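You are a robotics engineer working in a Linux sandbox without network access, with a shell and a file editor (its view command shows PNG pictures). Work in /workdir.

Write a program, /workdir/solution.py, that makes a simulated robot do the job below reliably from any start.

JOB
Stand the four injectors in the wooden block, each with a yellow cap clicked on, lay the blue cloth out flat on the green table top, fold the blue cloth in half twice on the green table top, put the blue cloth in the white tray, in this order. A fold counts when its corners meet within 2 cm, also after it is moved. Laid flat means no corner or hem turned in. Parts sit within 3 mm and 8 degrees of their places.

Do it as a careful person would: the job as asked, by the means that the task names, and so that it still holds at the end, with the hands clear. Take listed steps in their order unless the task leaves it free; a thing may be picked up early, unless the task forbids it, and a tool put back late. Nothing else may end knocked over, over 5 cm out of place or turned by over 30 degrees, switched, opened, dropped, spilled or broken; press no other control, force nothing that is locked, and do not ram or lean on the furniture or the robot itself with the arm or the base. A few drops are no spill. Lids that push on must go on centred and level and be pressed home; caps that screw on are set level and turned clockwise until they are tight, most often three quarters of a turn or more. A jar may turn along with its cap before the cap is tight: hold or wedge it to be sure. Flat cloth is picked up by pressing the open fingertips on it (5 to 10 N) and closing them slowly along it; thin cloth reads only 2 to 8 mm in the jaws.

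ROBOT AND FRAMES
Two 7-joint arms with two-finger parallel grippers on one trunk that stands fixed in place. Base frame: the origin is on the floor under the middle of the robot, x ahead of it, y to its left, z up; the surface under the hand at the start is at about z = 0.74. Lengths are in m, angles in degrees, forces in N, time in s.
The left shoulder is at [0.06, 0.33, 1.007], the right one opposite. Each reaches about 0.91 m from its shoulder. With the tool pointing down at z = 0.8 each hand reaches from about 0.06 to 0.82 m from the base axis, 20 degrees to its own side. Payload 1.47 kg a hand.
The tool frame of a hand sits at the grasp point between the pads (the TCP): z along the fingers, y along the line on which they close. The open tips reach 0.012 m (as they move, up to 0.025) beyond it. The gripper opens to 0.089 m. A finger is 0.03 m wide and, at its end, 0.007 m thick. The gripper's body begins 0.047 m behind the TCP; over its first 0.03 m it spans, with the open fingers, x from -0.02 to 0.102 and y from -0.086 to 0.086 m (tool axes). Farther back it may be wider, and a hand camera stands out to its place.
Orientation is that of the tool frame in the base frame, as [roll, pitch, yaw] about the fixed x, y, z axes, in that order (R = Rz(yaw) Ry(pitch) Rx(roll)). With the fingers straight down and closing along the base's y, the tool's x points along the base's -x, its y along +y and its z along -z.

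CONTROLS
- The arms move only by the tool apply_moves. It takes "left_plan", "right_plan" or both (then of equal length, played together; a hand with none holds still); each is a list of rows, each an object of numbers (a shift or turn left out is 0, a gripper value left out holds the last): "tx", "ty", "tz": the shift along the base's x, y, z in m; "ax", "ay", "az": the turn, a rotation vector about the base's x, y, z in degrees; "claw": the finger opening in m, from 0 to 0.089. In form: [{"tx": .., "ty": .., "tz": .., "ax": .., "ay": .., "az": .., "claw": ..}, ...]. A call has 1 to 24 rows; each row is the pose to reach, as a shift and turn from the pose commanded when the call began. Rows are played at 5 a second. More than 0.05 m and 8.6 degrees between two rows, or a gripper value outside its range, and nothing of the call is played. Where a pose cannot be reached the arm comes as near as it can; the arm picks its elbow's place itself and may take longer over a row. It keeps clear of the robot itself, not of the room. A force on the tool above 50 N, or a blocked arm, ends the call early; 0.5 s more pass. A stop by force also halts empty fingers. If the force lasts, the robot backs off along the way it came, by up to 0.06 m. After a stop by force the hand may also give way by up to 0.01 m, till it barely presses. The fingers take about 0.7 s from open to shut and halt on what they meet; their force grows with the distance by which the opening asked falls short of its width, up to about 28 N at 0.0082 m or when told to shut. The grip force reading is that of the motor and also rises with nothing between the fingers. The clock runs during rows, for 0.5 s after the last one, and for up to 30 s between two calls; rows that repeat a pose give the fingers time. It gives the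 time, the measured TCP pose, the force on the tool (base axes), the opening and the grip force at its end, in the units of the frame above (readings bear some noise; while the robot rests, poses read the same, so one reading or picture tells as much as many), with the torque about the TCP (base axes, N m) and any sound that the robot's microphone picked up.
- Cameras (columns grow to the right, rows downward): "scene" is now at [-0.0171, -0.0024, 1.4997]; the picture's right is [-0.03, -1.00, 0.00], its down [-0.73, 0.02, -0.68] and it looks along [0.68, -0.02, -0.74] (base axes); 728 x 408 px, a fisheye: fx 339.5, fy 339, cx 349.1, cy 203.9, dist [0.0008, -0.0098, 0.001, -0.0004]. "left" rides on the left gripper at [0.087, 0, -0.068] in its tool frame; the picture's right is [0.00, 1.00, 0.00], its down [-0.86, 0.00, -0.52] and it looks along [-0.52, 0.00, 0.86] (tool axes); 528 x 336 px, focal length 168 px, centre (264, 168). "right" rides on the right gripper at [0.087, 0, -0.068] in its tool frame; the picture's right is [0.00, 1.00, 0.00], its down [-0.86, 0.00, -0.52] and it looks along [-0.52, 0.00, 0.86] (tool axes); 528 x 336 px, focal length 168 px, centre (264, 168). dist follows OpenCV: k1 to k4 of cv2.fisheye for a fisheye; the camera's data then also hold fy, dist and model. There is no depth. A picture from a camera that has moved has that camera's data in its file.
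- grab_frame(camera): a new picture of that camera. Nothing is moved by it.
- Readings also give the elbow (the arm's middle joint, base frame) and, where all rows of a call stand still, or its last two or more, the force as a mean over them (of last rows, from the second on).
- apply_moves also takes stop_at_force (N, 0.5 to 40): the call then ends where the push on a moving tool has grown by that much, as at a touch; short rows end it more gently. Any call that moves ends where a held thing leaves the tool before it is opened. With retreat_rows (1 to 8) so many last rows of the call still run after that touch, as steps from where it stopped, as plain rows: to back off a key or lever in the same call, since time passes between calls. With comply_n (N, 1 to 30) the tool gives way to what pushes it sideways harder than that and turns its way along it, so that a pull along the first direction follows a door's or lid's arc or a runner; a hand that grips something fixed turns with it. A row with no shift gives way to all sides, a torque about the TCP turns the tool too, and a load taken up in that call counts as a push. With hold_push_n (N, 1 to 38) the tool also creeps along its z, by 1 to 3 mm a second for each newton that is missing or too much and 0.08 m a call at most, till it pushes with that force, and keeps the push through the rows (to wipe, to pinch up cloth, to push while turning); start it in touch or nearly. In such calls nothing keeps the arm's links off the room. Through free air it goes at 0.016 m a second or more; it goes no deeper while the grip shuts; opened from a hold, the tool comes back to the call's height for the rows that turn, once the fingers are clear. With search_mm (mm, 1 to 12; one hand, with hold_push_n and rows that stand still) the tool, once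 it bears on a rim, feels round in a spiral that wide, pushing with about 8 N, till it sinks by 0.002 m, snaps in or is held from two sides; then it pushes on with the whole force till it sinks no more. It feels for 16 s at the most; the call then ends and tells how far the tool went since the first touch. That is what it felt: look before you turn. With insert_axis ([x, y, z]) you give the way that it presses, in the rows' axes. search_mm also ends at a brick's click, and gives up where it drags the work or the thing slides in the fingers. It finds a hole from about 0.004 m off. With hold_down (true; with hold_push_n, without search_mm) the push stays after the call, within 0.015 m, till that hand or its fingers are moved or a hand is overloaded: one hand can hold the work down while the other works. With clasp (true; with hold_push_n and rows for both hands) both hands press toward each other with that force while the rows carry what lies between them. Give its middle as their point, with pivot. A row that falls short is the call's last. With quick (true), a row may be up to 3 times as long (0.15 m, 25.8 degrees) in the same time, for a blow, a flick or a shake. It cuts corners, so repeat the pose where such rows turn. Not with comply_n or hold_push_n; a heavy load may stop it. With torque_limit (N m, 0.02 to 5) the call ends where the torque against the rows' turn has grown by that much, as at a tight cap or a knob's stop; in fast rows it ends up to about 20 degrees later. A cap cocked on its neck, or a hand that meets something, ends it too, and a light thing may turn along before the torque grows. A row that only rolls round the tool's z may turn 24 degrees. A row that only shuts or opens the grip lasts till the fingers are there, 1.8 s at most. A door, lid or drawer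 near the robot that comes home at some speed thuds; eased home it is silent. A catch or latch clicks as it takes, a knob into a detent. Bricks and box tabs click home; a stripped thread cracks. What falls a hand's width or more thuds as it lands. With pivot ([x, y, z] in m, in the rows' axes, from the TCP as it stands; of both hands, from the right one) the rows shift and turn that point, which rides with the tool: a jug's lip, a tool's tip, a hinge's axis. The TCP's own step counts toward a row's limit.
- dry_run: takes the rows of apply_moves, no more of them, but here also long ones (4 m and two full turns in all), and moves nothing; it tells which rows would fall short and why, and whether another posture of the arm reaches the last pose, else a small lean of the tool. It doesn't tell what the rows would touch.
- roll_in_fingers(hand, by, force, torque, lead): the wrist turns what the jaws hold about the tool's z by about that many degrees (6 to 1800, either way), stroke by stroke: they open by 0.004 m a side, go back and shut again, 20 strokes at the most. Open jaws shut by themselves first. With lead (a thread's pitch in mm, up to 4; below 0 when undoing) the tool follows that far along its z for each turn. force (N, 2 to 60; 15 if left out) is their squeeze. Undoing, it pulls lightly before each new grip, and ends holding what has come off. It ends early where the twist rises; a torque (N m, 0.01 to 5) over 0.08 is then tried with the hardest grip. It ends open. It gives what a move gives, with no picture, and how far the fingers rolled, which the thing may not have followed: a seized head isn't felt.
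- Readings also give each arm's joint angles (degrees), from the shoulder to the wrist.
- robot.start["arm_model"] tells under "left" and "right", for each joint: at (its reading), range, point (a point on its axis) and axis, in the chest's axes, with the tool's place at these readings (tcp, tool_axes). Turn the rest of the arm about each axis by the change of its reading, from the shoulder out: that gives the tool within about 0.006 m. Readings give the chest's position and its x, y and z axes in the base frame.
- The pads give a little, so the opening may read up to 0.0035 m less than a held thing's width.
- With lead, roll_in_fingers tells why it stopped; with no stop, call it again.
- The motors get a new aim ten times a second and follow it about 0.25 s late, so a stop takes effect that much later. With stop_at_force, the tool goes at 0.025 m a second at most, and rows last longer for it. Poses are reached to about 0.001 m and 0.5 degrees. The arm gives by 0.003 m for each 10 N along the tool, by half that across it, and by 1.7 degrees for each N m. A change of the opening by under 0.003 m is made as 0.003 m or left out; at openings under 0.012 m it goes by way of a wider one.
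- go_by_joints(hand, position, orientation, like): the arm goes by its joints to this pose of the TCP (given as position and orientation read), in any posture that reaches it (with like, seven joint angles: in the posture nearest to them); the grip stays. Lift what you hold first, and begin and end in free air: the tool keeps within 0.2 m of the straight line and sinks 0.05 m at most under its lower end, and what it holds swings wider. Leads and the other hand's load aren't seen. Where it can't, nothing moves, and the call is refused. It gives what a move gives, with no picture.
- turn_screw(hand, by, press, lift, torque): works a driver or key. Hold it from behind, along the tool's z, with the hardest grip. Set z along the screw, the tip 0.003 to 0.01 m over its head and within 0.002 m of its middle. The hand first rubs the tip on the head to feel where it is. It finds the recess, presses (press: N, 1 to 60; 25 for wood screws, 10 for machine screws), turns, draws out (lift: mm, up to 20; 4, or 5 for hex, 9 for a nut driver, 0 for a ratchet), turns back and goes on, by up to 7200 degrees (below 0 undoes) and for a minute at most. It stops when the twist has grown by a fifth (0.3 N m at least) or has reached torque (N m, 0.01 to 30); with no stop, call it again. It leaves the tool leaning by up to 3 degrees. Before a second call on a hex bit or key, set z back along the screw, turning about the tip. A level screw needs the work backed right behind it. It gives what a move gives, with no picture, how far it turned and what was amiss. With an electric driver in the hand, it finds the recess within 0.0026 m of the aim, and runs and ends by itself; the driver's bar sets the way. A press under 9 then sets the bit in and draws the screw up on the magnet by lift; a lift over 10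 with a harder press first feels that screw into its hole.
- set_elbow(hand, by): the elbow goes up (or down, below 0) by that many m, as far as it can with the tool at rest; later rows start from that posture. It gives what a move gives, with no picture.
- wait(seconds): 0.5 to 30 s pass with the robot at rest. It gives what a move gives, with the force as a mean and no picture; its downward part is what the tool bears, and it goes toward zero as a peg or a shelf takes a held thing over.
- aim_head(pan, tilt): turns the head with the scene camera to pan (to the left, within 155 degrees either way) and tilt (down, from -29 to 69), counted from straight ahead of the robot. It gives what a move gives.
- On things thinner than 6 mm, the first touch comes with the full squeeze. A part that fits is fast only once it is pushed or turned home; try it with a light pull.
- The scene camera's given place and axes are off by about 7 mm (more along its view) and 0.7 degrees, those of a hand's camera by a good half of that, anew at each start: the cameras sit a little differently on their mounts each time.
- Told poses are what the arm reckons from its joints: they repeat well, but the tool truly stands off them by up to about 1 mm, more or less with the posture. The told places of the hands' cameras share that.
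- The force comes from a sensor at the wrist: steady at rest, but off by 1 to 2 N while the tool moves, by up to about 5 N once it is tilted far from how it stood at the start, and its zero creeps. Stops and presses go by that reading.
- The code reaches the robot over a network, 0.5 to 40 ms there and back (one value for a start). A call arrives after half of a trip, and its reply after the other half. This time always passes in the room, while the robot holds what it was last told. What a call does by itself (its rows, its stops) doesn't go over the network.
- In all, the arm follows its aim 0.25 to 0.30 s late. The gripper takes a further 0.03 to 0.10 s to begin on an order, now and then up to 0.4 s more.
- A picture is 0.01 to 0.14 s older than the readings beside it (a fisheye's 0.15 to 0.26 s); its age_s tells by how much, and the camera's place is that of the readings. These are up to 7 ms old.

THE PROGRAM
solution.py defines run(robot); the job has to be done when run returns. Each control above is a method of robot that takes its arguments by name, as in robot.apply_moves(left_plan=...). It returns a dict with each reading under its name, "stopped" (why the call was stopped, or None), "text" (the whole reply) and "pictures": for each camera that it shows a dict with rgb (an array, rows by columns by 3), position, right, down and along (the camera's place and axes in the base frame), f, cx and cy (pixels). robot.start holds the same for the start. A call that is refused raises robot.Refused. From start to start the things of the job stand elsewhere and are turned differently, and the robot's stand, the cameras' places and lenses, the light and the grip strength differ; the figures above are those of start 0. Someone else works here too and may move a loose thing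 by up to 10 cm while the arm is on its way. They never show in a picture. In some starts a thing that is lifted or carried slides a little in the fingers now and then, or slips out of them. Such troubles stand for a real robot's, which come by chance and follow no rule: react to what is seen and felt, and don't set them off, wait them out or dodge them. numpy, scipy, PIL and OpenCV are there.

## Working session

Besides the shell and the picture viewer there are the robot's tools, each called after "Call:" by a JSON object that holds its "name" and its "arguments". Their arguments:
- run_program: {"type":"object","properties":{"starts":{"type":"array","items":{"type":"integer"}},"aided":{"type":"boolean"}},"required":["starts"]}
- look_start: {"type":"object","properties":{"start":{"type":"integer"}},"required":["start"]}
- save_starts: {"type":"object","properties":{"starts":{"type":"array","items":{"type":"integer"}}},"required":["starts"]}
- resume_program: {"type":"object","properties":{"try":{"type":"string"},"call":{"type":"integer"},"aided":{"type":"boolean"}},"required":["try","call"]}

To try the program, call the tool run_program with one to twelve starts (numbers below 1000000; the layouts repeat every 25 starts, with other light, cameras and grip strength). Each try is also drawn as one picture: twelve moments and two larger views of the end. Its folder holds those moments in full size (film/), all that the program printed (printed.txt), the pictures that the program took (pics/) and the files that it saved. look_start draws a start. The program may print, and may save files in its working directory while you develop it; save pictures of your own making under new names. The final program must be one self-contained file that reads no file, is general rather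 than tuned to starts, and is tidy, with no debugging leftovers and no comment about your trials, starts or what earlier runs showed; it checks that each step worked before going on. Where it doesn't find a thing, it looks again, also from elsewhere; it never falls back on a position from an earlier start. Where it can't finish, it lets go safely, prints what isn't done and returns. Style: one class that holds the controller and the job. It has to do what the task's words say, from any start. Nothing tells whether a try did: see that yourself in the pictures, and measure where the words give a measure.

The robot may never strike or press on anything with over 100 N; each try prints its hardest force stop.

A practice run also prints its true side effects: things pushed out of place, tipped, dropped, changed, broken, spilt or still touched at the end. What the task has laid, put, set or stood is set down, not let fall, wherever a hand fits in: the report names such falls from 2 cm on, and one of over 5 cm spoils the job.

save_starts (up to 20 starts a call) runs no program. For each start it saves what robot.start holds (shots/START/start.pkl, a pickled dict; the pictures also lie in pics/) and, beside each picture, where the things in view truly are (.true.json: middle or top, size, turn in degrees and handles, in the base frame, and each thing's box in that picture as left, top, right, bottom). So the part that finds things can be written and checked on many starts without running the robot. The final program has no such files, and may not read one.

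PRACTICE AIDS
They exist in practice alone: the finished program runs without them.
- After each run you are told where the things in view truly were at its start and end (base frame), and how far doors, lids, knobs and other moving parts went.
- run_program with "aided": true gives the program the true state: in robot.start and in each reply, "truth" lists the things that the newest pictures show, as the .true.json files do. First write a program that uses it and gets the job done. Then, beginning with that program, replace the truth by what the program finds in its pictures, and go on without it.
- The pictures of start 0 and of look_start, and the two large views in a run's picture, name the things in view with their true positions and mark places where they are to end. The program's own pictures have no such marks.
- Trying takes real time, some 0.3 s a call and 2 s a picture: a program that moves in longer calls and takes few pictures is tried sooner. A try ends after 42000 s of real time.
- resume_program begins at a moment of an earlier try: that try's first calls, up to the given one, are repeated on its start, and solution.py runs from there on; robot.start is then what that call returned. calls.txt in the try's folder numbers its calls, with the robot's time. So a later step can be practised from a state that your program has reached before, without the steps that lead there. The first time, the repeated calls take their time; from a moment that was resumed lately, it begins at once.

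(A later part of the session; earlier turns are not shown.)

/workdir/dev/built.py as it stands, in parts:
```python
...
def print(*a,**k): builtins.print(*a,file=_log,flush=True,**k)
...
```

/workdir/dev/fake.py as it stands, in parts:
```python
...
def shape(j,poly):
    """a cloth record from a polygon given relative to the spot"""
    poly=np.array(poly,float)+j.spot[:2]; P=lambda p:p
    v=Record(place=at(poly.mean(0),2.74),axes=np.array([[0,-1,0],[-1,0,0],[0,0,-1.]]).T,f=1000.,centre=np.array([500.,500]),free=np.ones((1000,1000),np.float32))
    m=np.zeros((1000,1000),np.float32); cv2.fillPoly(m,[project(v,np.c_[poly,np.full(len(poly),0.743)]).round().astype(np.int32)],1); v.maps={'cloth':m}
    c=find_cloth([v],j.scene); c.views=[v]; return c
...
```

```bash
cd /workdir; cat b.sh h.sh pc.sh last.sh; cat dev/e51.py; cat dev/build.py
```

```text
#!/bin/bash
cd /workdir; (cat dev/ecommon.py; echo; cat "$@") > /tmp/x.py; python3 dev/build.py /tmp/x.py; python3 -m py_compile solution.py
#!/bin/bash
python3 - "$@" <<'PY'
import sys,glob,re,numpy as np
for r in sys.argv[1:]:
  for d in sorted(glob.glob('/workdir/runs/%s*'%r)):
    out=[]; last=''
    for l in open(d+'/log.txt'):
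        l=l.strip()
        if 'CLOTH' in l:
            K=np.array([eval(x) for x in re.findall(r'\([-\d,]+\)',l)]); last=l.split()[0]
            if len(K)==4:
                K=K[np.argsort(K[:,2],kind='stable')]; last+=' '+re.search(r'S\d+',l)[0]; det=''.join('(%d,%d)'%tuple(k[:2]-K[0,:2]) for k in K[1:])
            else: det=''
        elif l.startswith('mis1'): out.append('\n  %s m1 %.0f'%(last.split()[0],float(l.split()[1])*1e3))
        elif l.startswith('mis2'): out.append('%s%s m2 %.0f'%(last.split()[-1],det,float(l.split()[1])*1e3))
        elif ' loop ' in l: out.append(re.sub(r'\.(?=[ \]])','',re.sub(' +',' ',l.split('loop')[1])))
        elif l.startswith('tray') and float(l.split()[5])>-0.1: out.append('| TRAY sp%.0f %s%s m %.0f'%(float(l.split()[2])*1e3,last.split()[-1],det,float(l.split()[7])*1e3))
        elif ' pinch ' in l and out and ('m2' in out[-1] or 'TRAY' in out[-1]) and "'right'" not in l: out.append('w'+l.split()[-1][:-2])
        elif re.search('DONE|Error|Trouble|Done|Stopped',l): out.append(l[:40])
    print(d.split('start')[-1],*out)
PY
#!/bin/bash
# pc.sh RUN lo hi [scale cols]: pictures taken between two calls
python3 - "$@" <<'PY'
import sys,glob,cv2,numpy as np
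d=glob.glob('/workdir/runs/'+sys.argv[1]+'*')[0]; sc=float(sys.argv[2]); cols=int(sys.argv[3])
g=[int(l.split()[0]) for l in open(d+'/calls.txt') if l.split()[-1]=='grab_frame']
fs=sorted(glob.glob(d+'/pics/*.png'),key=lambda f:int(f.split('/')[-1].split('_')[0]))[3:]; g=g[-len(fs):]
ims=[]
for a in sys.argv[4:]:
  lo,hi=(int(x) for x in (a.split('-')*2)[:2])
  for n,f in zip(g,fs):
    if lo<=n<=hi:
        i=cv2.resize(cv2.imread(f),(int(528*sc),int(336*sc)),interpolation=cv2.INTER_AREA if sc<1 else cv2.INTER_CUBIC); cv2.putText(i,'#%d p%s'%(n,f.split('/')[-1].split('_')[0]),(2,12),0,0.4,(0,255,255),1); ims.append(i)
cols=min(cols,len(ims))
while len(ims)%cols: ims.append(ims[0]*0)
cv2.imwrite('/workdir/pics/m.png',np.vstack([np.hstack(ims[k:k+cols]) for k in range(0,len(ims),cols)]))
PY
#!/bin/bash
# last.sh scale cols RUN...: all left pictures of short runs
python3 - "$@" <<'PY'
import sys,glob,cv2,numpy as np
sc=float(sys.argv[1]); cols=int(sys.argv[2]); ims=[]
for r in sys.argv[3:]:
  for f in sorted(glob.glob('/workdir/runs/%s*/pics/*_left.png'%r))[1:]: ims.append(cv2.resize(cv2.imread(f)[30:320,40:490],None,fx=sc,fy=sc,interpolation=cv2.INTER_AREA))
while len(ims)%cols: ims.append(ims[0]*0)
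cv2.imwrite('/workdir/pics/m.png',np.vstack([np.hstack(ims[k:k+cols]) for k in range(0,len(ims),cols)]))
PY
def K(j,tag,pic=True):
    if pic: j.pic('left')
    t=j.true('blue cloth')
    if t:
        k=np.array(t[0]['own_corners']); tip=j.tips('left')
        if not hasattr(j,'order'): o=np.argsort(-k[:,1]); j.order=[*sorted(o[:2],key=lambda i:-k[i,2]),*sorted(o[2:],key=lambda i:k[i,2])]
        k=k[j.order]; ref=at(tip,.74)
        print('>#%d %-4s'%(j.n,tag),*['(%d,%d,%d)'%tuple(((p-ref)*1000).round()) for p in k],'w%.1f'%(j.width('left')*1000),t[0]['top_z'])
class E(Dbg):
    def measure_strip(s,*a):
        r=Dbg.measure_strip(s,*a); K(s,'L%.0f'%(r[1]*1000),False); return r
def run(robot):
    j=E(robot); j.limit=700; j.until=T0+2900
    try:
        j.set_up()
        j.scene.things=[make_thing('injector',h+UP*0.005,UP,(n,i)) for n in ('block','rack') for i,h in enumerate(holes_of(j.scene.boxes[n]))]
        j.scene.heaps=[]; j.park('left'); j.choose_spot()
        c=j.fold_twice(j.spread_cloth(False))
        if is_folded(c,0.02): print('> tray',j.put_in_tray(c))
        j.withdraw(); print('DONE',j.n)
    except Exception:
        import traceback; print('>',traceback.format_exc())
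import sys,glob
parts=sorted(glob.glob('/workdir/dev/[0-9][0-9]_*.py'))
s=''.join(open(p).read() for p in parts)
if len(sys.argv)>1:
    s=s.replace('\ndef run(robot):','\ndef run_final(robot):')
    s+='\n'+open('/workdir/dev/dbg.py').read()+'\n'+open(sys.argv[1]).read()
open('/workdir/solution.py','w').write(s)
open('/workdir/dev/built.py','w').write(s)
```

```bash
cd /workdir; cat dev/06_cloth.py; ./h.sh 147
```

```text
# ---------------------------------------------------------------------- the cloth's outline

def find_cloth(views, scene):
    """The patch of the table that all views show blue: its points, outline and share of the whole cloth."""
    step = 0.002
    grid = level_grid(at(scene.boxes["board"].top + [0.15, -0.38, 0], scene.table + 0.003), (0.4, 0.56), step)
    shown, count = np.ones(grid.shape[:2]), np.zeros(grid.shape[:2])
    for view in views:
        pixels = project(view, grid)
        seen = sample(view.free, pixels) > 0.99
        shown, count = np.where(seen, np.minimum(shown, sample(view.maps["cloth"], pixels)), shown), count + seen
    mask = (shown > 0.5) & (count > 0) & (inside_by(scene.edges, grid) > -0.015) & (box_distance(scene.boxes["basket"], grid) > 0.03)
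    labels, _ = ndimage.label(ndimage.binary_opening(mask))
    sizes = np.bincount(labels.ravel())[1:]
    if not len(sizes) or sizes.max() * step ** 2 < 0.04 * CLOTH ** 2:
        return None
    mask = ndimage.binary_fill_holes(labels == 1 + np.argmax(sizes))
    columns, rows = max(cv2.findContours(mask.astype(np.uint8), cv2.RETR_EXTERNAL, cv2.CHAIN_APPROX_NONE)[0], key=len)[:, 0].T
    cloth = Record(points=grid[mask], outline=grid[rows, columns], share=mask.sum() * (step / CLOTH) ** 2,
                   whole=count[ndimage.binary_dilation(mask, iterations=2)].min() > 0)
    cloth.middle = cloth.points.mean(axis=0)
    box = cv2.boxPoints(cv2.minAreaRect(cloth.outline[:, :2].astype(np.float32)))
    cloth.frame = np.array(sorted((at(corner, grid[0, 0, 2]) for corner in box), key=lambda corner: bearing(corner - cloth.middle)))
    sides = [unit(b - a) for a, b in zip(cloth.frame, np.roll(cloth.frame, -1, axis=0))]
    cloth.corners = np.array([cloth.outline[np.argmax(cloth.outline @ (before - after))] for before, after in zip(np.roll(sides, 1, axis=0), sides)])
    return cloth


def inward_from(cloth, tip, reach=0.06):
    """The direction from a tip of the outline into the cloth."""
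    return unit(cloth.points[np.linalg.norm(cloth.points - tip, axis=1) < reach].mean(axis=0) - tip)


def edge_of(cloth, way):
    """The two far (1) or near (-1) corners, the left one first."""
    corners = cloth.corners[np.argsort(-way * cloth.corners[:, 0])[:2]]
    return corners[np.argsort(-corners[:, 1])]


def crease_of(cloth):
    """The middle of the folded cloth's far left side, and the direction in which that side faces."""
    outward, middle = heading(wrap(bearing(cloth.frame[1] - cloth.frame[0]) - 65, 90) + 65), cloth.frame.mean(axis=0)
    return middle + outward * extent(cloth, middle, outward), outward


def extent(cloth, start, way):
    """How far the cloth reaches from a place in a direction."""
    offsets = cloth.outline - start
    return (offsets @ way)[np.abs(offsets @ np.cross(UP, way)) < 0.02].max(initial=0)


def sharp_tips(cloth):
    """The tips of the outline, clockwise, each with the angle that the cloth fills around it."""
    outline = cloth.outline[::2]
    distances = np.linalg.norm(outline[:, None, :2] - cloth.points[::3, :2], axis=2)
    area = 3 * cloth.share * CLOTH ** 2 / len(cloth.points)
    angles = np.mean([(distances < reach).sum(axis=1) * area / (np.pi * reach ** 2) * 360 for reach in (0.025, 0.05)], axis=0)
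    near = np.linalg.norm(outline[:, None] - outline, axis=2) < 0.03
    tips = [(outline[index], angles[index]) for index in range(len(outline))
            if angles[index] < 145 and index == np.argmin(np.where(near[index], angles, 360))]
    return sorted(tips, key=lambda tip: -bearing(tip[0] - cloth.middle))


def whole_edges(cloth):
    """Pairs of tips that may be the ends of one side, each with a cost; the left end first, as seen from the cloth."""
    edges = []
    for (left, left_angle), (right, right_angle) in permutations(sharp_tips(cloth), 2):
        outward = np.cross(UP, unit(right - left))
        beyond = ((cloth.points - left) @ outward > 0.01).mean()
        cost = abs(apart(left, right) - CLOTH) / 0.02 + (abs(left_angle - 100) + abs(right_angle - 100)) / 20 + beyond / 0.04
        edges.append(Record(ends=(left, right), turn=bearing(outward), cost=cost))
    return edges


def best_edge(cloth, combed):
    """The likeliest whole side, or None; one that faces the robot counts less, and so does the one last combed from."""
    edges = whole_edges(cloth)
    for edge in edges:
        edge.cost += 1.0 * (abs(edge.turn) > 105) + 2.5 * (abs(wrap(edge.turn - combed)) < 45)
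    return min(edges, key=lambda edge: edge.cost, default=None)


def unflatness(cloth):
    """How far the outline falls short of the whole square: at its corners, in its size, or on average along two sides."""
    sizes = np.linalg.norm(cloth.frame[:2] - cloth.frame[1:3], axis=1)
    missing = sizes.prod() - cloth.share * CLOTH ** 2
    return max(np.linalg.norm(cloth.corners - cloth.frame, axis=1).max(), CLOTH + 0.003 - sizes.min(), missing / (2 * CLOTH))


def misfold(cloth, size):
    """How far the sides of the outline differ from those of a cloth folded to this depth and width."""
    sides = [np.linalg.norm(corners - np.roll(corners, -1, axis=0), axis=1).reshape(2, 2) for corners in (cloth.corners, cloth.frame)]
    return np.abs(np.vstack(sides) - size - 0.003).max()


def is_folded(cloth, within):
    return misfold(cloth, (CLOTH / 2, CLOTH / 2)) < within


def is_flush(cloth, slack=0.0):
    """Whether no layer of the folded cloth sticks out, and the place where its corners meet is a full corner."""
    outward = crease_of(cloth)[1]
    ahead, aside = cloth.outline @ outward, cloth.outline @ np.cross(UP, outward)
    rear = aside[ahead < ahead.min() + 0.07]
    notch = np.hypot(ahead - ahead.min(), aside - rear.max()).min()
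    return max(notch - 0.008, np.ptp(ahead) - CLOTH / 2 - 0.0125, np.ptp(rear) - CLOTH / 2 - 0.015) < slack


251 
  #164 m1 7  0 op 83.5 w 3.5 asym 6.9 rest 214 S21(15,12)(12,10)(12,13) m2 17 S22(14,13)(12,11)(12,14) m2 14 w0.0112 | TRAY sp23 S22(1,22)(3,17)(2,18) m 14 | TRAY sp9 S21(-1,21)(-1,14)(-2,14) m 16 DONE 296
252 
  #310 m1 9  0 op 78.8 w 3.5 asym 1.8 rest 196 S46(-2,-12)(1,-15)(26,-35) m2 9 S44(-3,-11)(1,-14)(25,-35) m2 8 w0.0094 | TRAY sp19 S37(2,-1)(7,-3)(35,-1) m 7 | TRAY sp20 S37(2,-2)(6,-4)(34,-9) m 10 DONE 441
300 
  #243 m1 6  0 op 83.1 w 10.2 asym -0.1 rest 213  1 op 89.0 w 3.5 asym -1.8 rest 202 S13(-4,-12)(-7,-7)(-6,-2) m2 8 w0.0102 | TRAY sp17 S9(1,-8)(-3,-5)(-3,-1) m 10 | TRAY sp18 S8(1,-8)(-4,-6)(-4,-5) m 10 DONE 362
303 
  #300 m1 7  0 op 87.7 w 4.8 asym -7.2 rest 191 S19(-14,-5)(-18,-3)(-17,3) m2 8 w0.0065 | TRAY sp24 S21(-7,-16)(-12,-15)(-13,-15) m 20 | TRAY sp24 S21(-7,-15)(-12,-15)(-13,-15) m 18 DONE 408
306 
  #402 m1 7  0 op 85.4 w 4.1 asym -8.5 rest 196  1 op 82.9 w 4.1 asym -5.0 rest 198 S39(-7,13)(23,-7)(-8,17) m2 10 w0.0092 | TRAY sp21 S38(-14,4)(-17,6)(21,6) m 14 | TRAY sp21 S38(-14,4)(-17,5)(21,6) m 12 DONE 524
307 
  #255 m1 7  0 op 89.0 w 3.6 asym -2.9 rest 201 S10(-5,-4)(-3,-8)(-2,-6) m2 5 w0.0068 | TRAY sp28 S8(-3,-1)(0,-4)(0,-3) m 29 | TRAY sp26 S9(-3,-2)(0,-5)(-1,-6) m 22 DONE 361
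308 
  #458 m1 8  0 op 88.8 w 4.4 asym -0.1 rest 205 S16(-9,-4)(-7,-4)(-4,-1) m2 9 w0.0116 | TRAY sp3 S43(-4,0)(1,1)(-6,40) m 19 | TRAY sp3 S43(-4,0)(1,1)(-6,40) m 19 DONE 552
311 
  #289 m1 6  0 op 87.6 w 12.2 asym 4.2 rest 216  1 op 89.0 w 12.2 asym 6.6 rest 219  2 op 89.0 w 12.2 asym 9.1 rest 220  3 op 89.0 w 12.2 asym 8.7 rest 222  5 op 84.6 w 3.2 asym -5.2 rest 198 S21(-16,-10)(-20,-7)(-19,-3) m2 6 w0.007 | TRAY sp30 S16(-4,-16)(-7,-12)(-6,-8) m 14 | TRAY sp30 S15(-1,-14)(-4,-11)(-4,-14) m 11 DONE 464
312 
  #232 m1 6  0 op 89.0 w 3.9 asym -1.6 rest 198 S14(-1,-10)(-2,-14)(0,-10) m2 7 S13(0,-10)(-2,-13)(-2,-12) m2 6 w0.007 | TRAY sp26 S8(3,0)(5,-3)(6,-2) m 35 DONE 337
314 
  #235 m1 6  0 op 82.9 w 4.8 asym -4.4 rest 194 S12(-6,-9)(-9,-6)(-6,-1) m2 7 w0.0107 | TRAY sp20 S19(-3,0)(-5,1)(-2,18) m 8 | TRAY sp20 S9(-2,0)(-4,2)(-4,7) m 12 DONE 342
```

```bash
cd /workdir; cat dev/dbg.py dev/ecommon.py dev/e44.py
```

```text
import time, pickle, builtins, os
np.set_printoptions(precision=4,suppress=True,linewidth=200,legacy='1.25')
_log=open('log.txt','w')
def print(*a,**k): builtins.print(*a,file=_log,flush=True,**k)
START=int(os.getcwd().split('start')[-1]) if 'start' in os.getcwd() else 0
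DEBUG=1; T0=time.time()
class Dbg(Job):
    truth=None; until=1e99; n=0; limit=900; dumps=0
    def call(s,name,**k):
        s.n+=1
        if s.n>s.limit or time.time()>s.until: raise RuntimeError('call limit')
        o=Job.call(s,name,**k)
        if o.get('truth'):
            s.truth=o['truth']
            for t in s.truth: s.seen[t['name'],tuple(t.get('centre',()))]=t
        if o.get('stopped') and not k.get('stop_at_force'): print('  #%d STOP'%s.n,name,o['stopped'])
        for line in o['text'].split('\n'):
            if line.strip() and line!='taken' and not line.startswith(('stopped in','left_','right_','clock','chest','head pan','left joints','right joints','truth','stops so far','hardest press')): print('  #%d TEXT'%s.n,line[:300])
        return o
    def follow(s,paths,**k):
        ok=Job.follow(s,paths,**k)
        if not ok and not s.state.get('stopped') and max(np.linalg.norm(s.position(h)-(p[-1][0] if isinstance(p[-1],tuple) else p[-1])) for h,p in paths.items())>0.012:
            for h in paths: print('  #%d SHORT'%s.n,h,paths[h][-1][0],s.position(h),s.joints(h))
        return ok
    def true(s,n): return [t for t in (s.truth or s.robot.start.get('truth') or []) if t['name']==n]
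    def survey(s):
        Job.survey(s); sc=s.scene; b=sc.boxes['board'].top
        T=[t for t in s.seen.values()] if s.truth else []
        I=lambda v:'(%s)'%','.join('%d'%round(x) for x in v)
        out=[]
        for t in sc.things:
            if t.seat[0]=='loose':
                e=''
                c=[x for x in T if t.kind in x['name'] and 'board' not in x['name']]
                if c:
                    x=min(c,key=lambda x:np.linalg.norm(t.place-x['centre'])); d=np.linalg.norm(t.place-x['centre'])
                    if 0.03>d>0.0045: e+='!err%d'%(d*1000)
                    if abs(np.degrees(np.arccos(np.clip(t.axis[2],-1,1)))-x['tilt'])>12 and d<0.03: e+='!tilt%d'%x['tilt']
                out.append(t.kind[0]+I((t.place-b)*1000)+('^' if t.axis[2]>.9 else 'v' if t.axis[2]<-.9 else '%d'%bearing(t.axis))+e)
        print('#%d S%d blk%s%.0fm%.0f'%(s.n,len(sc.views),I((sc.boxes['block'].top-b)[:2]*1000),sc.boxes['block'].yaw,100*getattr(sc.boxes['block'],'match',0)),''.join(t.kind[0]+t.seat[0][0]+str(t.seat[1]) for t in sc.things if t.seat[0]!='loose'),*out)
        if s.dumps<getattr(s,'maxdumps',0) or len(sc.things)!=8 and s.dumps<3:
            s.dumps+=1; pickle.dump(dict(pics=[v.picture for v in sc.views],mount=s.mounts['left'],gain=s.gains['left'],truth=T,boxes=sc.boxes,edges=sc.edges,area=sc.area,heaps=sc.heaps,things=sc.things),open('survey%d.pkl'%s.n,'wb'))
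        s.seen={}; s.save()
    def save(s):
        sc=Record(**{k:v for k,v in vars(s.scene).items() if k!='views'})
        pickle.dump(dict({k:v for k,v in vars(s).items() if k not in ('robot','state','scene','seen','truth','n','limit','cloth')},scene=sc),open('st%d.pkl'%s.n,'wb'))
    def load(s,f): vars(s).update(pickle.load(open('/workdir/runs/'+f+'.pkl','rb'))); s.until=1e99
    def take(s,p):
        A=lambda m:'(%d,%d,%d)'%tuple(Rotation.from_matrix(m@DOWN).as_euler('ZYX',degrees=True).round()); I=lambda v:'(%s)'%','.join('%d'%round(x*1000) for x in v); b=s.scene.boxes['board'].top
        print('  #%d TAKE'%s.n,p.thing.kind[0]+I(p.thing.place-b),'c%.1f'%p.cost,A(p.axes),'->',A(p.axes_there),I(p.goal.place-b),'E'*p.hold.endwise,I([p.hold.along,p.hold.local[0],p.hold.opening]))
        return Job.take(s,p)
    def put_away_cloth(s):
        print('#%d INJ DONE %.0fs cpu %.0f real %.0f'%(s.n,s.state['clock'],time.process_time(),time.time()-T0)); Job.put_away_cloth(s)
    seen={}
    def pic(s,c): return s.call('grab_frame',camera=c)['pictures'][c]
    def see_cloth(s,*a,**k):
        c=Job.see_cloth(s,*a,**k); t=s.true('blue cloth'); I=lambda v:'(%s)'%','.join('%d'%round(x*1000) for x in v)
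        print('#%d %.0fs CLOTH %.3f'%(s.n,s.state['clock'],c.share),*([t[0]['lies_open'],t[0]['top_z'],'S%.0f'%(1000*spread(np.array(t[0]['own_corners'])))]+[I(k-s.spot) for k in t[0]['own_corners']] if t else []))
        g=level_grid(s.spot,(0.25,0.3),0.002); im=from_above(c.views[-1],g)[0].clip(0,255).astype(np.uint8).copy(); P=lambda p:tuple(int(x) for x in ((np.array(p)-g[0,0])[1::-1]/0.002).round())
        for k,a in sharp_tips(c): cv2.circle(im,P(k),2,(255,255,0) if a<120 else (0,0,0),1)
        for k in (t[0]['own_corners'] if t else []): cv2.circle(im,P(k),1,(255,0,0),-1)
        cv2.imwrite('c%04d.png'%s.n,im[::-1,::-1,::-1]); s.outline=c.outline; s.save()
        return c
    def cl(s,tag='',cam='scene'):
        s.pic(cam)
        for c in s.true('blue cloth'):
            print('#%d %.0f %s'%(s.n,s.state['clock'],tag),*['(%s)'%','.join('%d'%round(x*1000) for x in k-s.spot) for k in c['own_corners']],'w',s.width('left'),s.width('right'))
            return np.array(c['own_corners'])
def spread(k): return max(np.linalg.norm(a-b) for a in k for b in k)
def polar(j,tag,out,hand='right'):
    j.pic(hand); K=np.array(j.true('blue cloth')[0]['own_corners']); R=K-K.mean(0)
    print('#%d %s S%.0f lat'%(j.n,tag,spread(K)*1000),*(R@np.cross(UP,out)*1000).round().astype(int),'rad',*(R@out*1000).round().astype(int),'z',*((K[:,2]-.74)*1000).round().astype(int),'at',*((K.mean(0)-j.spot)[:2]*1000).round().astype(int)); return K
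def closeup(j,tip,out,hand='right',name=None):
    v=j.watch(hand,at(tip,tip[2]+0.12),tip+lattice((-.04,.04),(-.04,.04),[0]),attitude(bearing(-out),-15))
    g=tip+(level_grid(np.zeros(3),0.06,0.0005))@spin([0,0,np.radians(bearing(-out))]).T-out*0.02
    im=from_above(v,g)[0]; cv2.imwrite('k%04d.png'%j.n,np.clip(im*(130/np.percentile(im,70)),0,255).astype(np.uint8)[::-1,::-1,::-1])
def run(robot):
    j=Dbg(robot); j.limit=3500; j.until=T0+8400
    try:
        j.do(); print('DONE',j.n,j.state['clock'],time.time()-T0)
    except Exception:
        print('Error at end')
```

```bash
cd /workdir; for s in 252 306 308; do echo == $s; grep -A14 "mis1" runs/147_start$s/log.txt | cut -c1-170 | head -20; grep -B1 mis1 runs/147_start$s/log.txt | head -1; done; ls runs/147_start252/c*.png runs/147_start306/c*.png | tail -30 | tr '\n' ' '
```

```text
== 252
  mis1 0.0090
>#314 L319 (-69,159,6) (-69,161,4) (-68,-157,1) (-65,-157,12) w88.9 0.752
>#322 L312 (-70,153,5) (-69,155,4) (-65,-155,1) (-62,-153,14) w88.5 0.754
>#332 L284 (-52,147,5) (-51,149,4) (-37,-145,1) (-34,-142,15) w88.9 0.774
>#338 L196 (-60,100,5) (-59,102,3) (-43,-105,1) (-40,-91,10) w3.5 0.823
  #338 loop 0 op 78.8 w 3.5 asym 1.8 rest 196
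#351 808s CLOTH 0.273 0.27 0.771 S46 (-131,8,1) (-133,-4,1) (-130,-7,6) (-105,-27,15)
  mis2 0.0087
#360 825 nudge (-131,9,1) (-133,-2,1) (-130,-6,4) (-106,-26,12) w 0.0351 0.0889
#366 832 nudge (-130,9,1) (-133,-2,1) (-129,-5,5) (-105,-26,11) w 0.0351 0.0889
  #367 TEXT left hand out of reach, approached as far as the arm can: row 1
#376 850s CLOTH 0.272 0.27 0.771 S44 (-130,9,1) (-133,-2,1) (-129,-5,5) (-105,-26,11)
  mis2 0.0079
#389 872s CLOTH 0.269 0.27 0.771 S44 (-130,9,1) (-133,-2,1) (-129,-5,5) (-105,-26,11)
  tray spare -0.336 -0.133 over -0.159 mis 0.0087 [0.7269 0.2946 0.762 ] -13.110179052011995
#310 727s CLOTH 0.532 0.49 0.752 S318 (-127,157,6) (-127,159,4) (-126,-159,1) (-123,-159,12)
== 306
  mis1 0.0071
>#406 L321 (-69,159,2) (-67,160,1) (-66,-158,1) (-67,-158,2) w88.4 0.746
>#414 L312 (-67,153,2) (-66,155,1) (-67,-156,1) (-68,-156,3) w88.8 0.751
>#424 L290 (-33,148,3) (-32,150,1) (-43,-153,1) (-44,-154,3) w88.8 0.778
>#430 L196 (-43,93,3) (-42,100,1) (-59,-102,1) (-59,-103,3) w4.1 0.823
  #430 loop 0 op 85.4 w 4.1 asym -8.5 rest 196
>#437 L288 (-26,145,3) (-26,152,1) (-50,-150,1) (-51,-150,3) w88.8 0.778
>#443 L198 (-40,92,3) (-39,105,1) (-64,-99,1) (-65,-100,3) w4.1 0.826
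  #443 loop 1 op 82.9 w 4.1 asym -5.0 rest 198
  #450 TEXT left hand out of reach, approached as far as the arm can: row 1
#457 1052s CLOTH 0.276 0.27 0.76 S39 (-130,-10,1) (-137,3,1) (-138,7,2) (-107,-17,1)
  mis2 0.0103
  #463 TEXT left hand out of reach, approached as far as the arm can: row 1
#471 1077s CLOTH 0.276 0.27 0.76 S39 (-130,-10,1) (-137,3,1) (-138,7,2) (-107,-17,1)
  tray spare -0.299 -0.130 over -0.135 mis 0.0103 [0.66   0.2626 0.762 ] 1.5771148865676083
#402 952s CLOTH 0.532 0.53 0.746 S318 (-126,160,1) (-125,-158,1) (-126,-158,2) (-128,159,2)
== 308
  mis1 0.0079
>#462 L321 (-65,155,3) (-65,159,1) (-69,-159,1) (-70,-158,11) w88.8 0.751
>#470 L316 (-63,157,3) (-62,162,1) (-69,-154,1) (-70,-152,11) w88.4 0.751
>#480 L294 (-40,153,3) (-39,157,1) (-41,-151,1) (-41,-149,11) w88.8 0.775
>#486 L205 (-34,106,3) (-46,112,1) (-62,-100,1) (-63,-97,11) w4.4 0.82
  #486 loop 0 op 88.8 w 4.4 asym -0.1 rest 205
  #493 TEXT left hand out of reach, approached as far as the arm can: row 1
#500 1165s CLOTH 0.269 0.26 0.758 S16 (-142,11,2) (-140,11,5) (-137,14,16) (-133,15,1)
  mis2 0.0088
#513 1188s CLOTH 0.268 0.26 0.758 S16 (-142,11,2) (-140,11,5) (-137,14,16) (-133,15,1)
  tray spare -0.313 -0.121 over -0.149 mis 0.0078 [0.8395 0.3241 0.762 ] -0.035546263132772996
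  #518 pinch {'left': (array([-0.019,  0.024,  0.009]), -48, 0.0116)}
#536 1231s CLOTH 0.262 0.26 0.775 S43 (133,228,7) (138,229,9) (131,268,20) (137,228,5)
  tray spare 0.003 0.080 over 0.069 mis 0.0187 [0.8395 0.3241 0.762 ] 0.00042938151348508036
  #541 TEXT left hand out of reach, approached as far as the arm can: row 1
#458 1087s CLOTH 0.529 0.5 0.751 S318 (-123,162,1) (-127,-156,1) (-128,-155,11) (-123,158,3)
runs/147_start252/c0310.png runs/147_start252/c0351.png runs/147_start252/c0376.png runs/147_start252/c0389.png runs/147_start252/c0412.png runs/147_start252/c0438.png runs/147_start306/c0075.png runs/147_start306/c0091.png runs/147_start306/c0107.png runs/147_start306/c0140.png runs/147_start306/c0158.png runs/147_start306/c0174.png runs/147_start306/c0205.png runs/147_start306/c0221.png runs/147_start306/c0235.png runs/147_start306/c0251.png runs/147_start306/c0265.png runs/147_start306/c0281.png runs/147_start306/c0295.png runs/147_start306/c0309.png runs/147_start306/c0323.png runs/147_start306/c0338.png runs/147_start306/c0352.png runs/147_start306/c0368.png runs/147_start306/c0382.png runs/147_start306/c0402.png runs/147_start306/c0457.png runs/147_start306/c0471.png runs/147_start306/c0495.png runs/147_start306/c0521.png 
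```

```bash
cd /workdir; ./pc.sh 147_start252 1 2 345-351; cp pics/m.png pics/a.png; ./pc.sh 147_start306 1 2 452-457; python3 -c "
import cv2,numpy as np
a=cv2.imread('pics/a.png');b=cv2.imread('pics/m.png');print(a.shape,b.shape)
cv2.imwrite('pics/m.png',np.vstack([a[:336*2],b[:336*2]]) if a.shape[1]==b.shape[1] else a)"; sed -n '/def see_cloth/,/def [a-z_]*(self.*$/p' dev/14_cloth.py | head -40
```

```text
(336, 1056, 3) (336, 1056, 3)
    def see_cloth(self, hand="right", near=None):
        """Look at the cloth from above, and from other places if it is not all in view."""
        near, cloth = self.spot if near is None else near, None
        for shift in ((0, 0), (0, -0.25), (0.15, 0), (0, 0.15)):
            middle = at(near + at(shift, 0) if cloth is None else cloth.middle, self.scene.table)
            targets = middle + lattice((-0.17, 0, 0.17), (-0.22, 0, 0.22), [0])
            back = min(0.7 - middle[0], 0)
            views = [self.watch(hand, middle + [back, side, 0.37], targets, attitude(0, -15)) for side in (0.06, -0.06)]
            cloth = find_cloth(views, self.scene)
            if cloth is not None and cloth.whole and apart(cloth.middle, middle) < 0.2:
                break
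        if cloth is None:
            raise Trouble("the blue cloth is not to be seen on the table")
        cloth.views = views
        return cloth

    def awkwardness(self, hand, poses, opening):
```

View /workdir/pics/m.png

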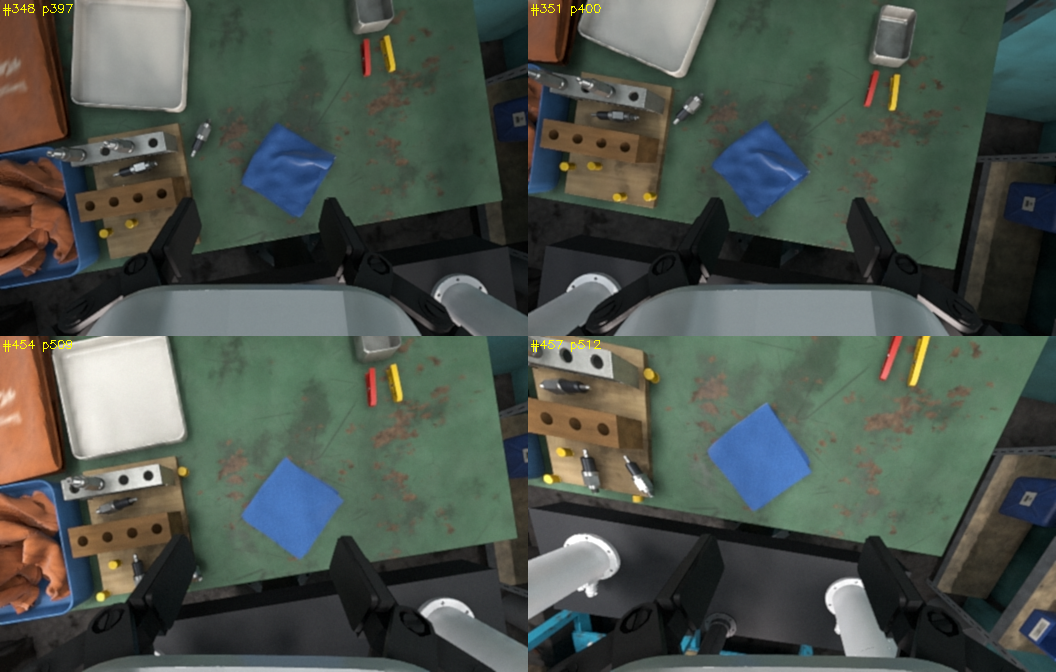

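```bash
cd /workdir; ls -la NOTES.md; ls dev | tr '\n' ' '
```

```text
-rw-r--r-- 1 agent agent 4965 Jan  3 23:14 NOTES.md
00_head.py 02_pictures.py 03_shapes.py 04_finding.py 05_planning.py 06_cloth.py 10_motion.py 11_looking.py 12_handling.py 13_injectors.py 14_cloth.py 15_folding.py an1.py base0.py build.py built.py caps.py dbg.py e1.py e10.py e11.py e12.py e13.py e14.py e15.py e16.py e17.py e18.py e19.py e2.py e20.py e21.py e22.py e23.py e24.py e25.py e26.py e27.py e28.py e29.py e3.py e30.py e31.py e32.py e33.py e34.py e35.py e36.py e37.py e38.py e39.py e4.py e40.py e41.py e42.py e43.py e44.py e45.py e46.py e47.py e48.py e49.py e5.py e50.py e51.py e52.py e53.py e54.py e6.py e7.py e8.py e9.py ecommon.py ed.py fake.py g.py keep_06_ctx18.txt keep_15_ctx18.txt mont.py off.py old14.txt old14b.txt old14c.txt old15.txt old15b.txt old15c.txt old15d.txt old15e.txt old15f.txt old15z.txt old_15_folding.txt old_folding17.txt old_folding18a.txt r6.py r7.py show.py t1.py t2.py t3.py t4.py tcommon.py 
```

```bash
cd /workdir; sed -n '/def awkwardness/,/def choose_spot/p' dev/14_cloth.py | head -170
```

```text
    def awkwardness(self, hand, poses, opening):
        """The arm's worst strain at some poses, and much more where the hand lacks room there."""
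        points = placed(gripper_points(opening), poses)
        fingers = gripper_points(opening)[:, 2] > -0.02
        points[:, fingers, 2] = np.maximum(points[:, fingers, 2], self.scene.table + 0.009)
        gap = clearance(obstacles(self.scene), points).min()
        return max(0.9, *(strain(self.posture(hand, *pose)) for pose in poses)) + 500 * max(0.01 - gap, 0)

    def pinch_pose(self, hand, spot, yaw, opening, pitches=range(-32, 25, 8)):
        """How awkward it is to have both open fingertips just above the table at a spot, and the best pose for it."""
        options = []
        for pitch in pitches:
            axes = attitude(yaw, pitch)
            place = at(spot, self.scene.table + 0.009 + 0.012 * abs(axes[2, 0])) - axes[:, 2] * tip_reach(opening)
            options.append((self.awkwardness(hand, [(place, axes), (place + UP * 0.07, axes)], opening) + abs(pitch) / 40, (place, axes)))
        return min(options, key=lambda option: option[0])

    def part_arms(self):
        """Take both hands out to their sides, whichever of them is in the other's way."""
        for hand in ("right", "left", "right"):
            self.park(hand)

    def come_down(self, poses, opening):
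        """Bring the hands to poses just above the cloth, from their own sides if they meet closely; tell whether they got there."""
        if not all(within_reach(self.posture(hand, *pose), 25) for hand, pose in poses.items()):
            return False
        spare = max(0.16 - np.ptp([place[1] for place, _ in poses.values()]), 0) / 2 * (len(poses) - 1)
        middle = np.mean([place for place, _ in poses.values()], axis=0)
        above = {hand: self.leaning(hand, place + [0, SIDE[hand] * spare, 0.07] + (place - middle) * 3 * spare, axes) for hand, (place, axes) in poses.items()}
        order = sorted(poses, key=lambda hand: apart(self.position(hand), self.spot))
        for hands in (order, order[::-1]):
            if all(self.travel(hand, above[hand], opening) for hand in hands):
                self.follow({hand: [(place + UP * 0.04, axes)] * bool(spare) + [(place, axes)] for hand, (place, axes) in poses.items()}, step=0.02)
                if all(np.linalg.norm(self.position(hand) - poses[hand][0]) < 0.012 for hand in poses):
                    return True
            self.part_arms()
        return False

    def bear_down(self, hands, force):
        self.call("apply_moves", **{hand + "_plan": [{}] * 3 for hand in hands}, hold_push_n=force)

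    def slide_fingers(self, hands, force, goal=0.0, still=np.zeros(3)):
        """Press the fingertips down, and close or open them slowly along what they rest on; still points to one that keeps its place."""
        self.bear_down(hands, force)
        for _ in range(4):
            start = min(map(self.width, hands))
            step = np.copysign(0.007, goal - start)
            openings = [width for width in np.arange(start + step, goal - step / 2, step) if width > 0.0125] + [goal] * (2 if goal else 4)
            shifts = [still[:2] * (max(start, 0.008) - max(width, 0.008)) * 0.52 + [0.0002 * (-1) ** index, 0] for index, width in enumerate(openings)]
            rows = [dict(zip(("tx", "ty", "claw"), map(float, (*shift, width)))) for shift, width in zip(shifts, openings)]
            if not self.call("apply_moves", **{hand + "_plan": rows for hand in hands}, hold_push_n=force)["stopped"]:
                break

    def pinch(self, spots, opening=0.046, force=9, tries=3, widths=(0.0018, 0.0095), **options):
        """Press the open fingertips on the cloth and close them along it; spots gives each hand its place and yaw."""
        hands = list(spots)
        for wider, aside in ((0, 0), (0.007, 0.003), (0.014, -0.003))[:tries]:
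            poses = {hand: self.pinch_pose(hand, spot + heading(yaw + 90) * aside, yaw, opening + wider, *pitches)
                     for hand, (spot, yaw, *pitches) in spots.items() if hand in hands}
            if max(cost for cost, _ in poses.values()) > 4 or not self.come_down({hand: poses[hand][1] for hand in hands}, opening + wider):
                return False
            self.slide_fingers(hands, force, **options)
            self.follow({hand: [self.position(hand) + UP * 0.012] for hand in hands}, step=0.01)
            if DEBUG: print('  #%d pinch' % self.n, {hand: ((self.tips(hand) - self.spot).round(3), round(spots[hand][1]), self.width(hand)) for hand in hands})
            hands = [hand for hand in hands if not widths[0] < self.width(hand) < widths[1]]
            if not hands:
                return True
            self.let_go(*hands)
        return False

    def tips(self, hand):
        """Where the shut fingertips are."""
        return self.position(hand) + TIP * self.axes(hand)[:, 2]

    def has_cloth(self, *hands):
        return all(0.0008 < self.width(hand) < 0.02 for hand in hands)

    def pinch_tip(self, hand, tip, inward, goal, depth=0.031):
        """The spot for a ridge along the middle of a tip, with the yaw from which its heading turns best to the goal."""
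        spot, turn = tip + inward * depth, wrap(goal - bearing(inward))
        azimuth = self.azimuth(hand, spot)
        turn += azimuth - self.azimuth(hand, self.spot)
        self.facing[hand] = min((0, 180), key=lambda flip: max(abs(wrap(bearing(inward) + flip - azimuth) + part * turn) for part in (0, 1)))
        return {hand: (spot, bearing(inward) + self.facing[hand])}

    def carry(self, paths, headings, step=0.03, roll=0.0, slant=0.0):
        """Lead the fingertips through their points, the held cloth turned to these headings as far as the wrists allow."""
        poses = {}
        for hand, path in paths.items():
            axes, azimuth = self.axes(hand), self.azimuth(hand, self.position(hand))
            yaw = azimuth + wrap(bearing(axes[:, 0] + np.cross(axes[:, 1], -UP)) - azimuth)
            yaw += wrap(headings[hand] + self.facing[hand] - yaw)
            yaws = [np.clip(yaw, *(self.azimuth(hand, point) + np.array([-155, 155]))) for point in path]
            poses[hand] = [self.leaning(hand, point, trailing(yaw, roll, slant), TIP) for point, yaw in zip(path, yaws)]
        self.follow(poses, step=step)
        return self.has_cloth(*paths)

    def lift(self, hands, by):
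        self.follow({hand: [self.leaning(hand, self.tips(hand) + by, self.axes(hand), TIP)] for hand in hands}, step=0.02)

    def let_go(self, *hands, opening=0.03):
        self.grip(hands, opening)
        backs = {hand: self.position(hand) - self.axes(hand)[:, 2] * 0.045 for hand in hands}
        self.follow({hand: [back, back + UP * 0.05] for hand, back in backs.items()}, step=0.02)

    def release(self):
        """Bring the cloth down well within the table, if a hand still has it, and let go."""
        hands = [hand for hand in HANDS if self.has_cloth(hand)]
        for hand in set(HANDS) - set(hands):
            self.park(hand)
        if hands and max(self.tips(hand)[2] for hand in hands) > self.scene.table + 0.03:
            middle = np.mean([self.tips(hand) for hand in hands], axis=0)
            ways = at(self.spot + [0.03, -0.03, 0], middle[2]) - middle, self.spot + [0.03, -0.03, 0.025] - middle
            self.follow({hand: [self.position(hand) + way for way in ways] for hand in hands}, step=0.03)
        if hands:
            self.let_go(*hands)
        if "left" in hands:
            self.park("left")

    def tighten(self, most):
        """Draw the hands apart until the cloth between them is taut; give half their distance."""
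        way = unit(self.position("left") - self.position("right"))
        self.call("wait", seconds=0.5)
        rest = (self.force("right") - self.force("left")) @ way / 2
        while True:
            half = np.linalg.norm(self.tips("left") - self.tips("right")) / 2
            pull = (self.force("right") - self.force("left")) @ way / 2 - rest
            if DEBUG: print('   taut %.4f %.2f' % (half, pull), self.width("left"), self.width("right"))
            if pull > 0.8 or half > most or not self.has_cloth(*HANDS):
                return half
            if not self.follow({hand: [self.position(hand) + way * SIDE[hand] * 0.003] for hand in HANDS}):
                return half

    def clear_until(self, start, end):
        """The farthest point on the way from start to end that leaves room for the fingers."""
        points = start + np.linspace(0, 1, 41)[:, None] * (end - start)
        room = np.minimum(np.linalg.norm(points[:, None, :2] - self.taken[:, :2], axis=2).min(axis=1) - 0.03, inside_by(self.scene.edges, points) - 0.012)
        blocked = np.flatnonzero(room < min(room[0], 0))
        return points[blocked[0] - 1] if len(blocked) else end

    def stroke_poses(self, hand, start, end, way, lean):
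        """The poses with the shut fingertips just above the ends of a stroke, broadside to a direction and leaning that way."""
        options = []
        for shorter, side, tilt in product((0, 0.02, 0.04, 0.06), (90, -90), (lean, lean - 15, lean - 30)):
            axes = spin(np.cross(UP, [max(way[0], 0), way[1], 0]) * np.radians(tilt)) @ attitude(bearing(way) + side)
            poses = [self.leaning(hand, at(spot, self.scene.table + 0.009), axes, TIP) for spot in (start - way * shorter, end)]
            twist = abs(wrap(bearing(way) + side - self.azimuth(hand, start)))
            options.append((self.awkwardness(hand, poses, 0.0) + 40 * shorter + (lean - tilt) / 40 + twist / 400, poses))
        return min(options, key=lambda option: option[0])[1]

    def sweep(self, paths, force=7):
        """Press the shut fingertips on the cloth at the first poses of their paths, and draw them along the others."""
        if not self.come_down({hand: path[0] for hand, path in paths.items()}, 0.0):
            return
        self.bear_down(paths, force)
        self.follow({hand: [(place + UP * (self.position(hand) - path[0][0]), axes) for place, axes in path[1:]] for hand, path in paths.items()},
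                    step=0.015, hold_push_n=force, stop_at_force=18)
        if DEBUG: print('  #%d drag' % self.n, *[(hand[0], ((paths[hand][0][0] - self.spot)[:2] * 1000).round(), ((self.tips(hand) - self.spot) * 1000).round(), self.force(hand).round()) for hand in paths], self.state["stopped"] or '')
        self.lift(paths, UP * 0.07)

    def drag(self, strokes):
        """Draw the cloth along in straight strokes; strokes gives each hand its start and end."""
        middle, paths = np.mean([start for start, _ in strokes.values()], axis=0), {}
        for hand, (start, end) in strokes.items():
            way, lean = (start - middle, 12) if len(strokes) > 1 else (end - start, 0)
            paths[hand] = self.stroke_poses(hand, start, self.clear_until(start, end), unit(at(way, 0)), lean)
        self.sweep(paths)

    def rim_spot(self, cloth, way):
        """A place on the table just within the cloth's rim, as far out in a direction as there is one."""
```

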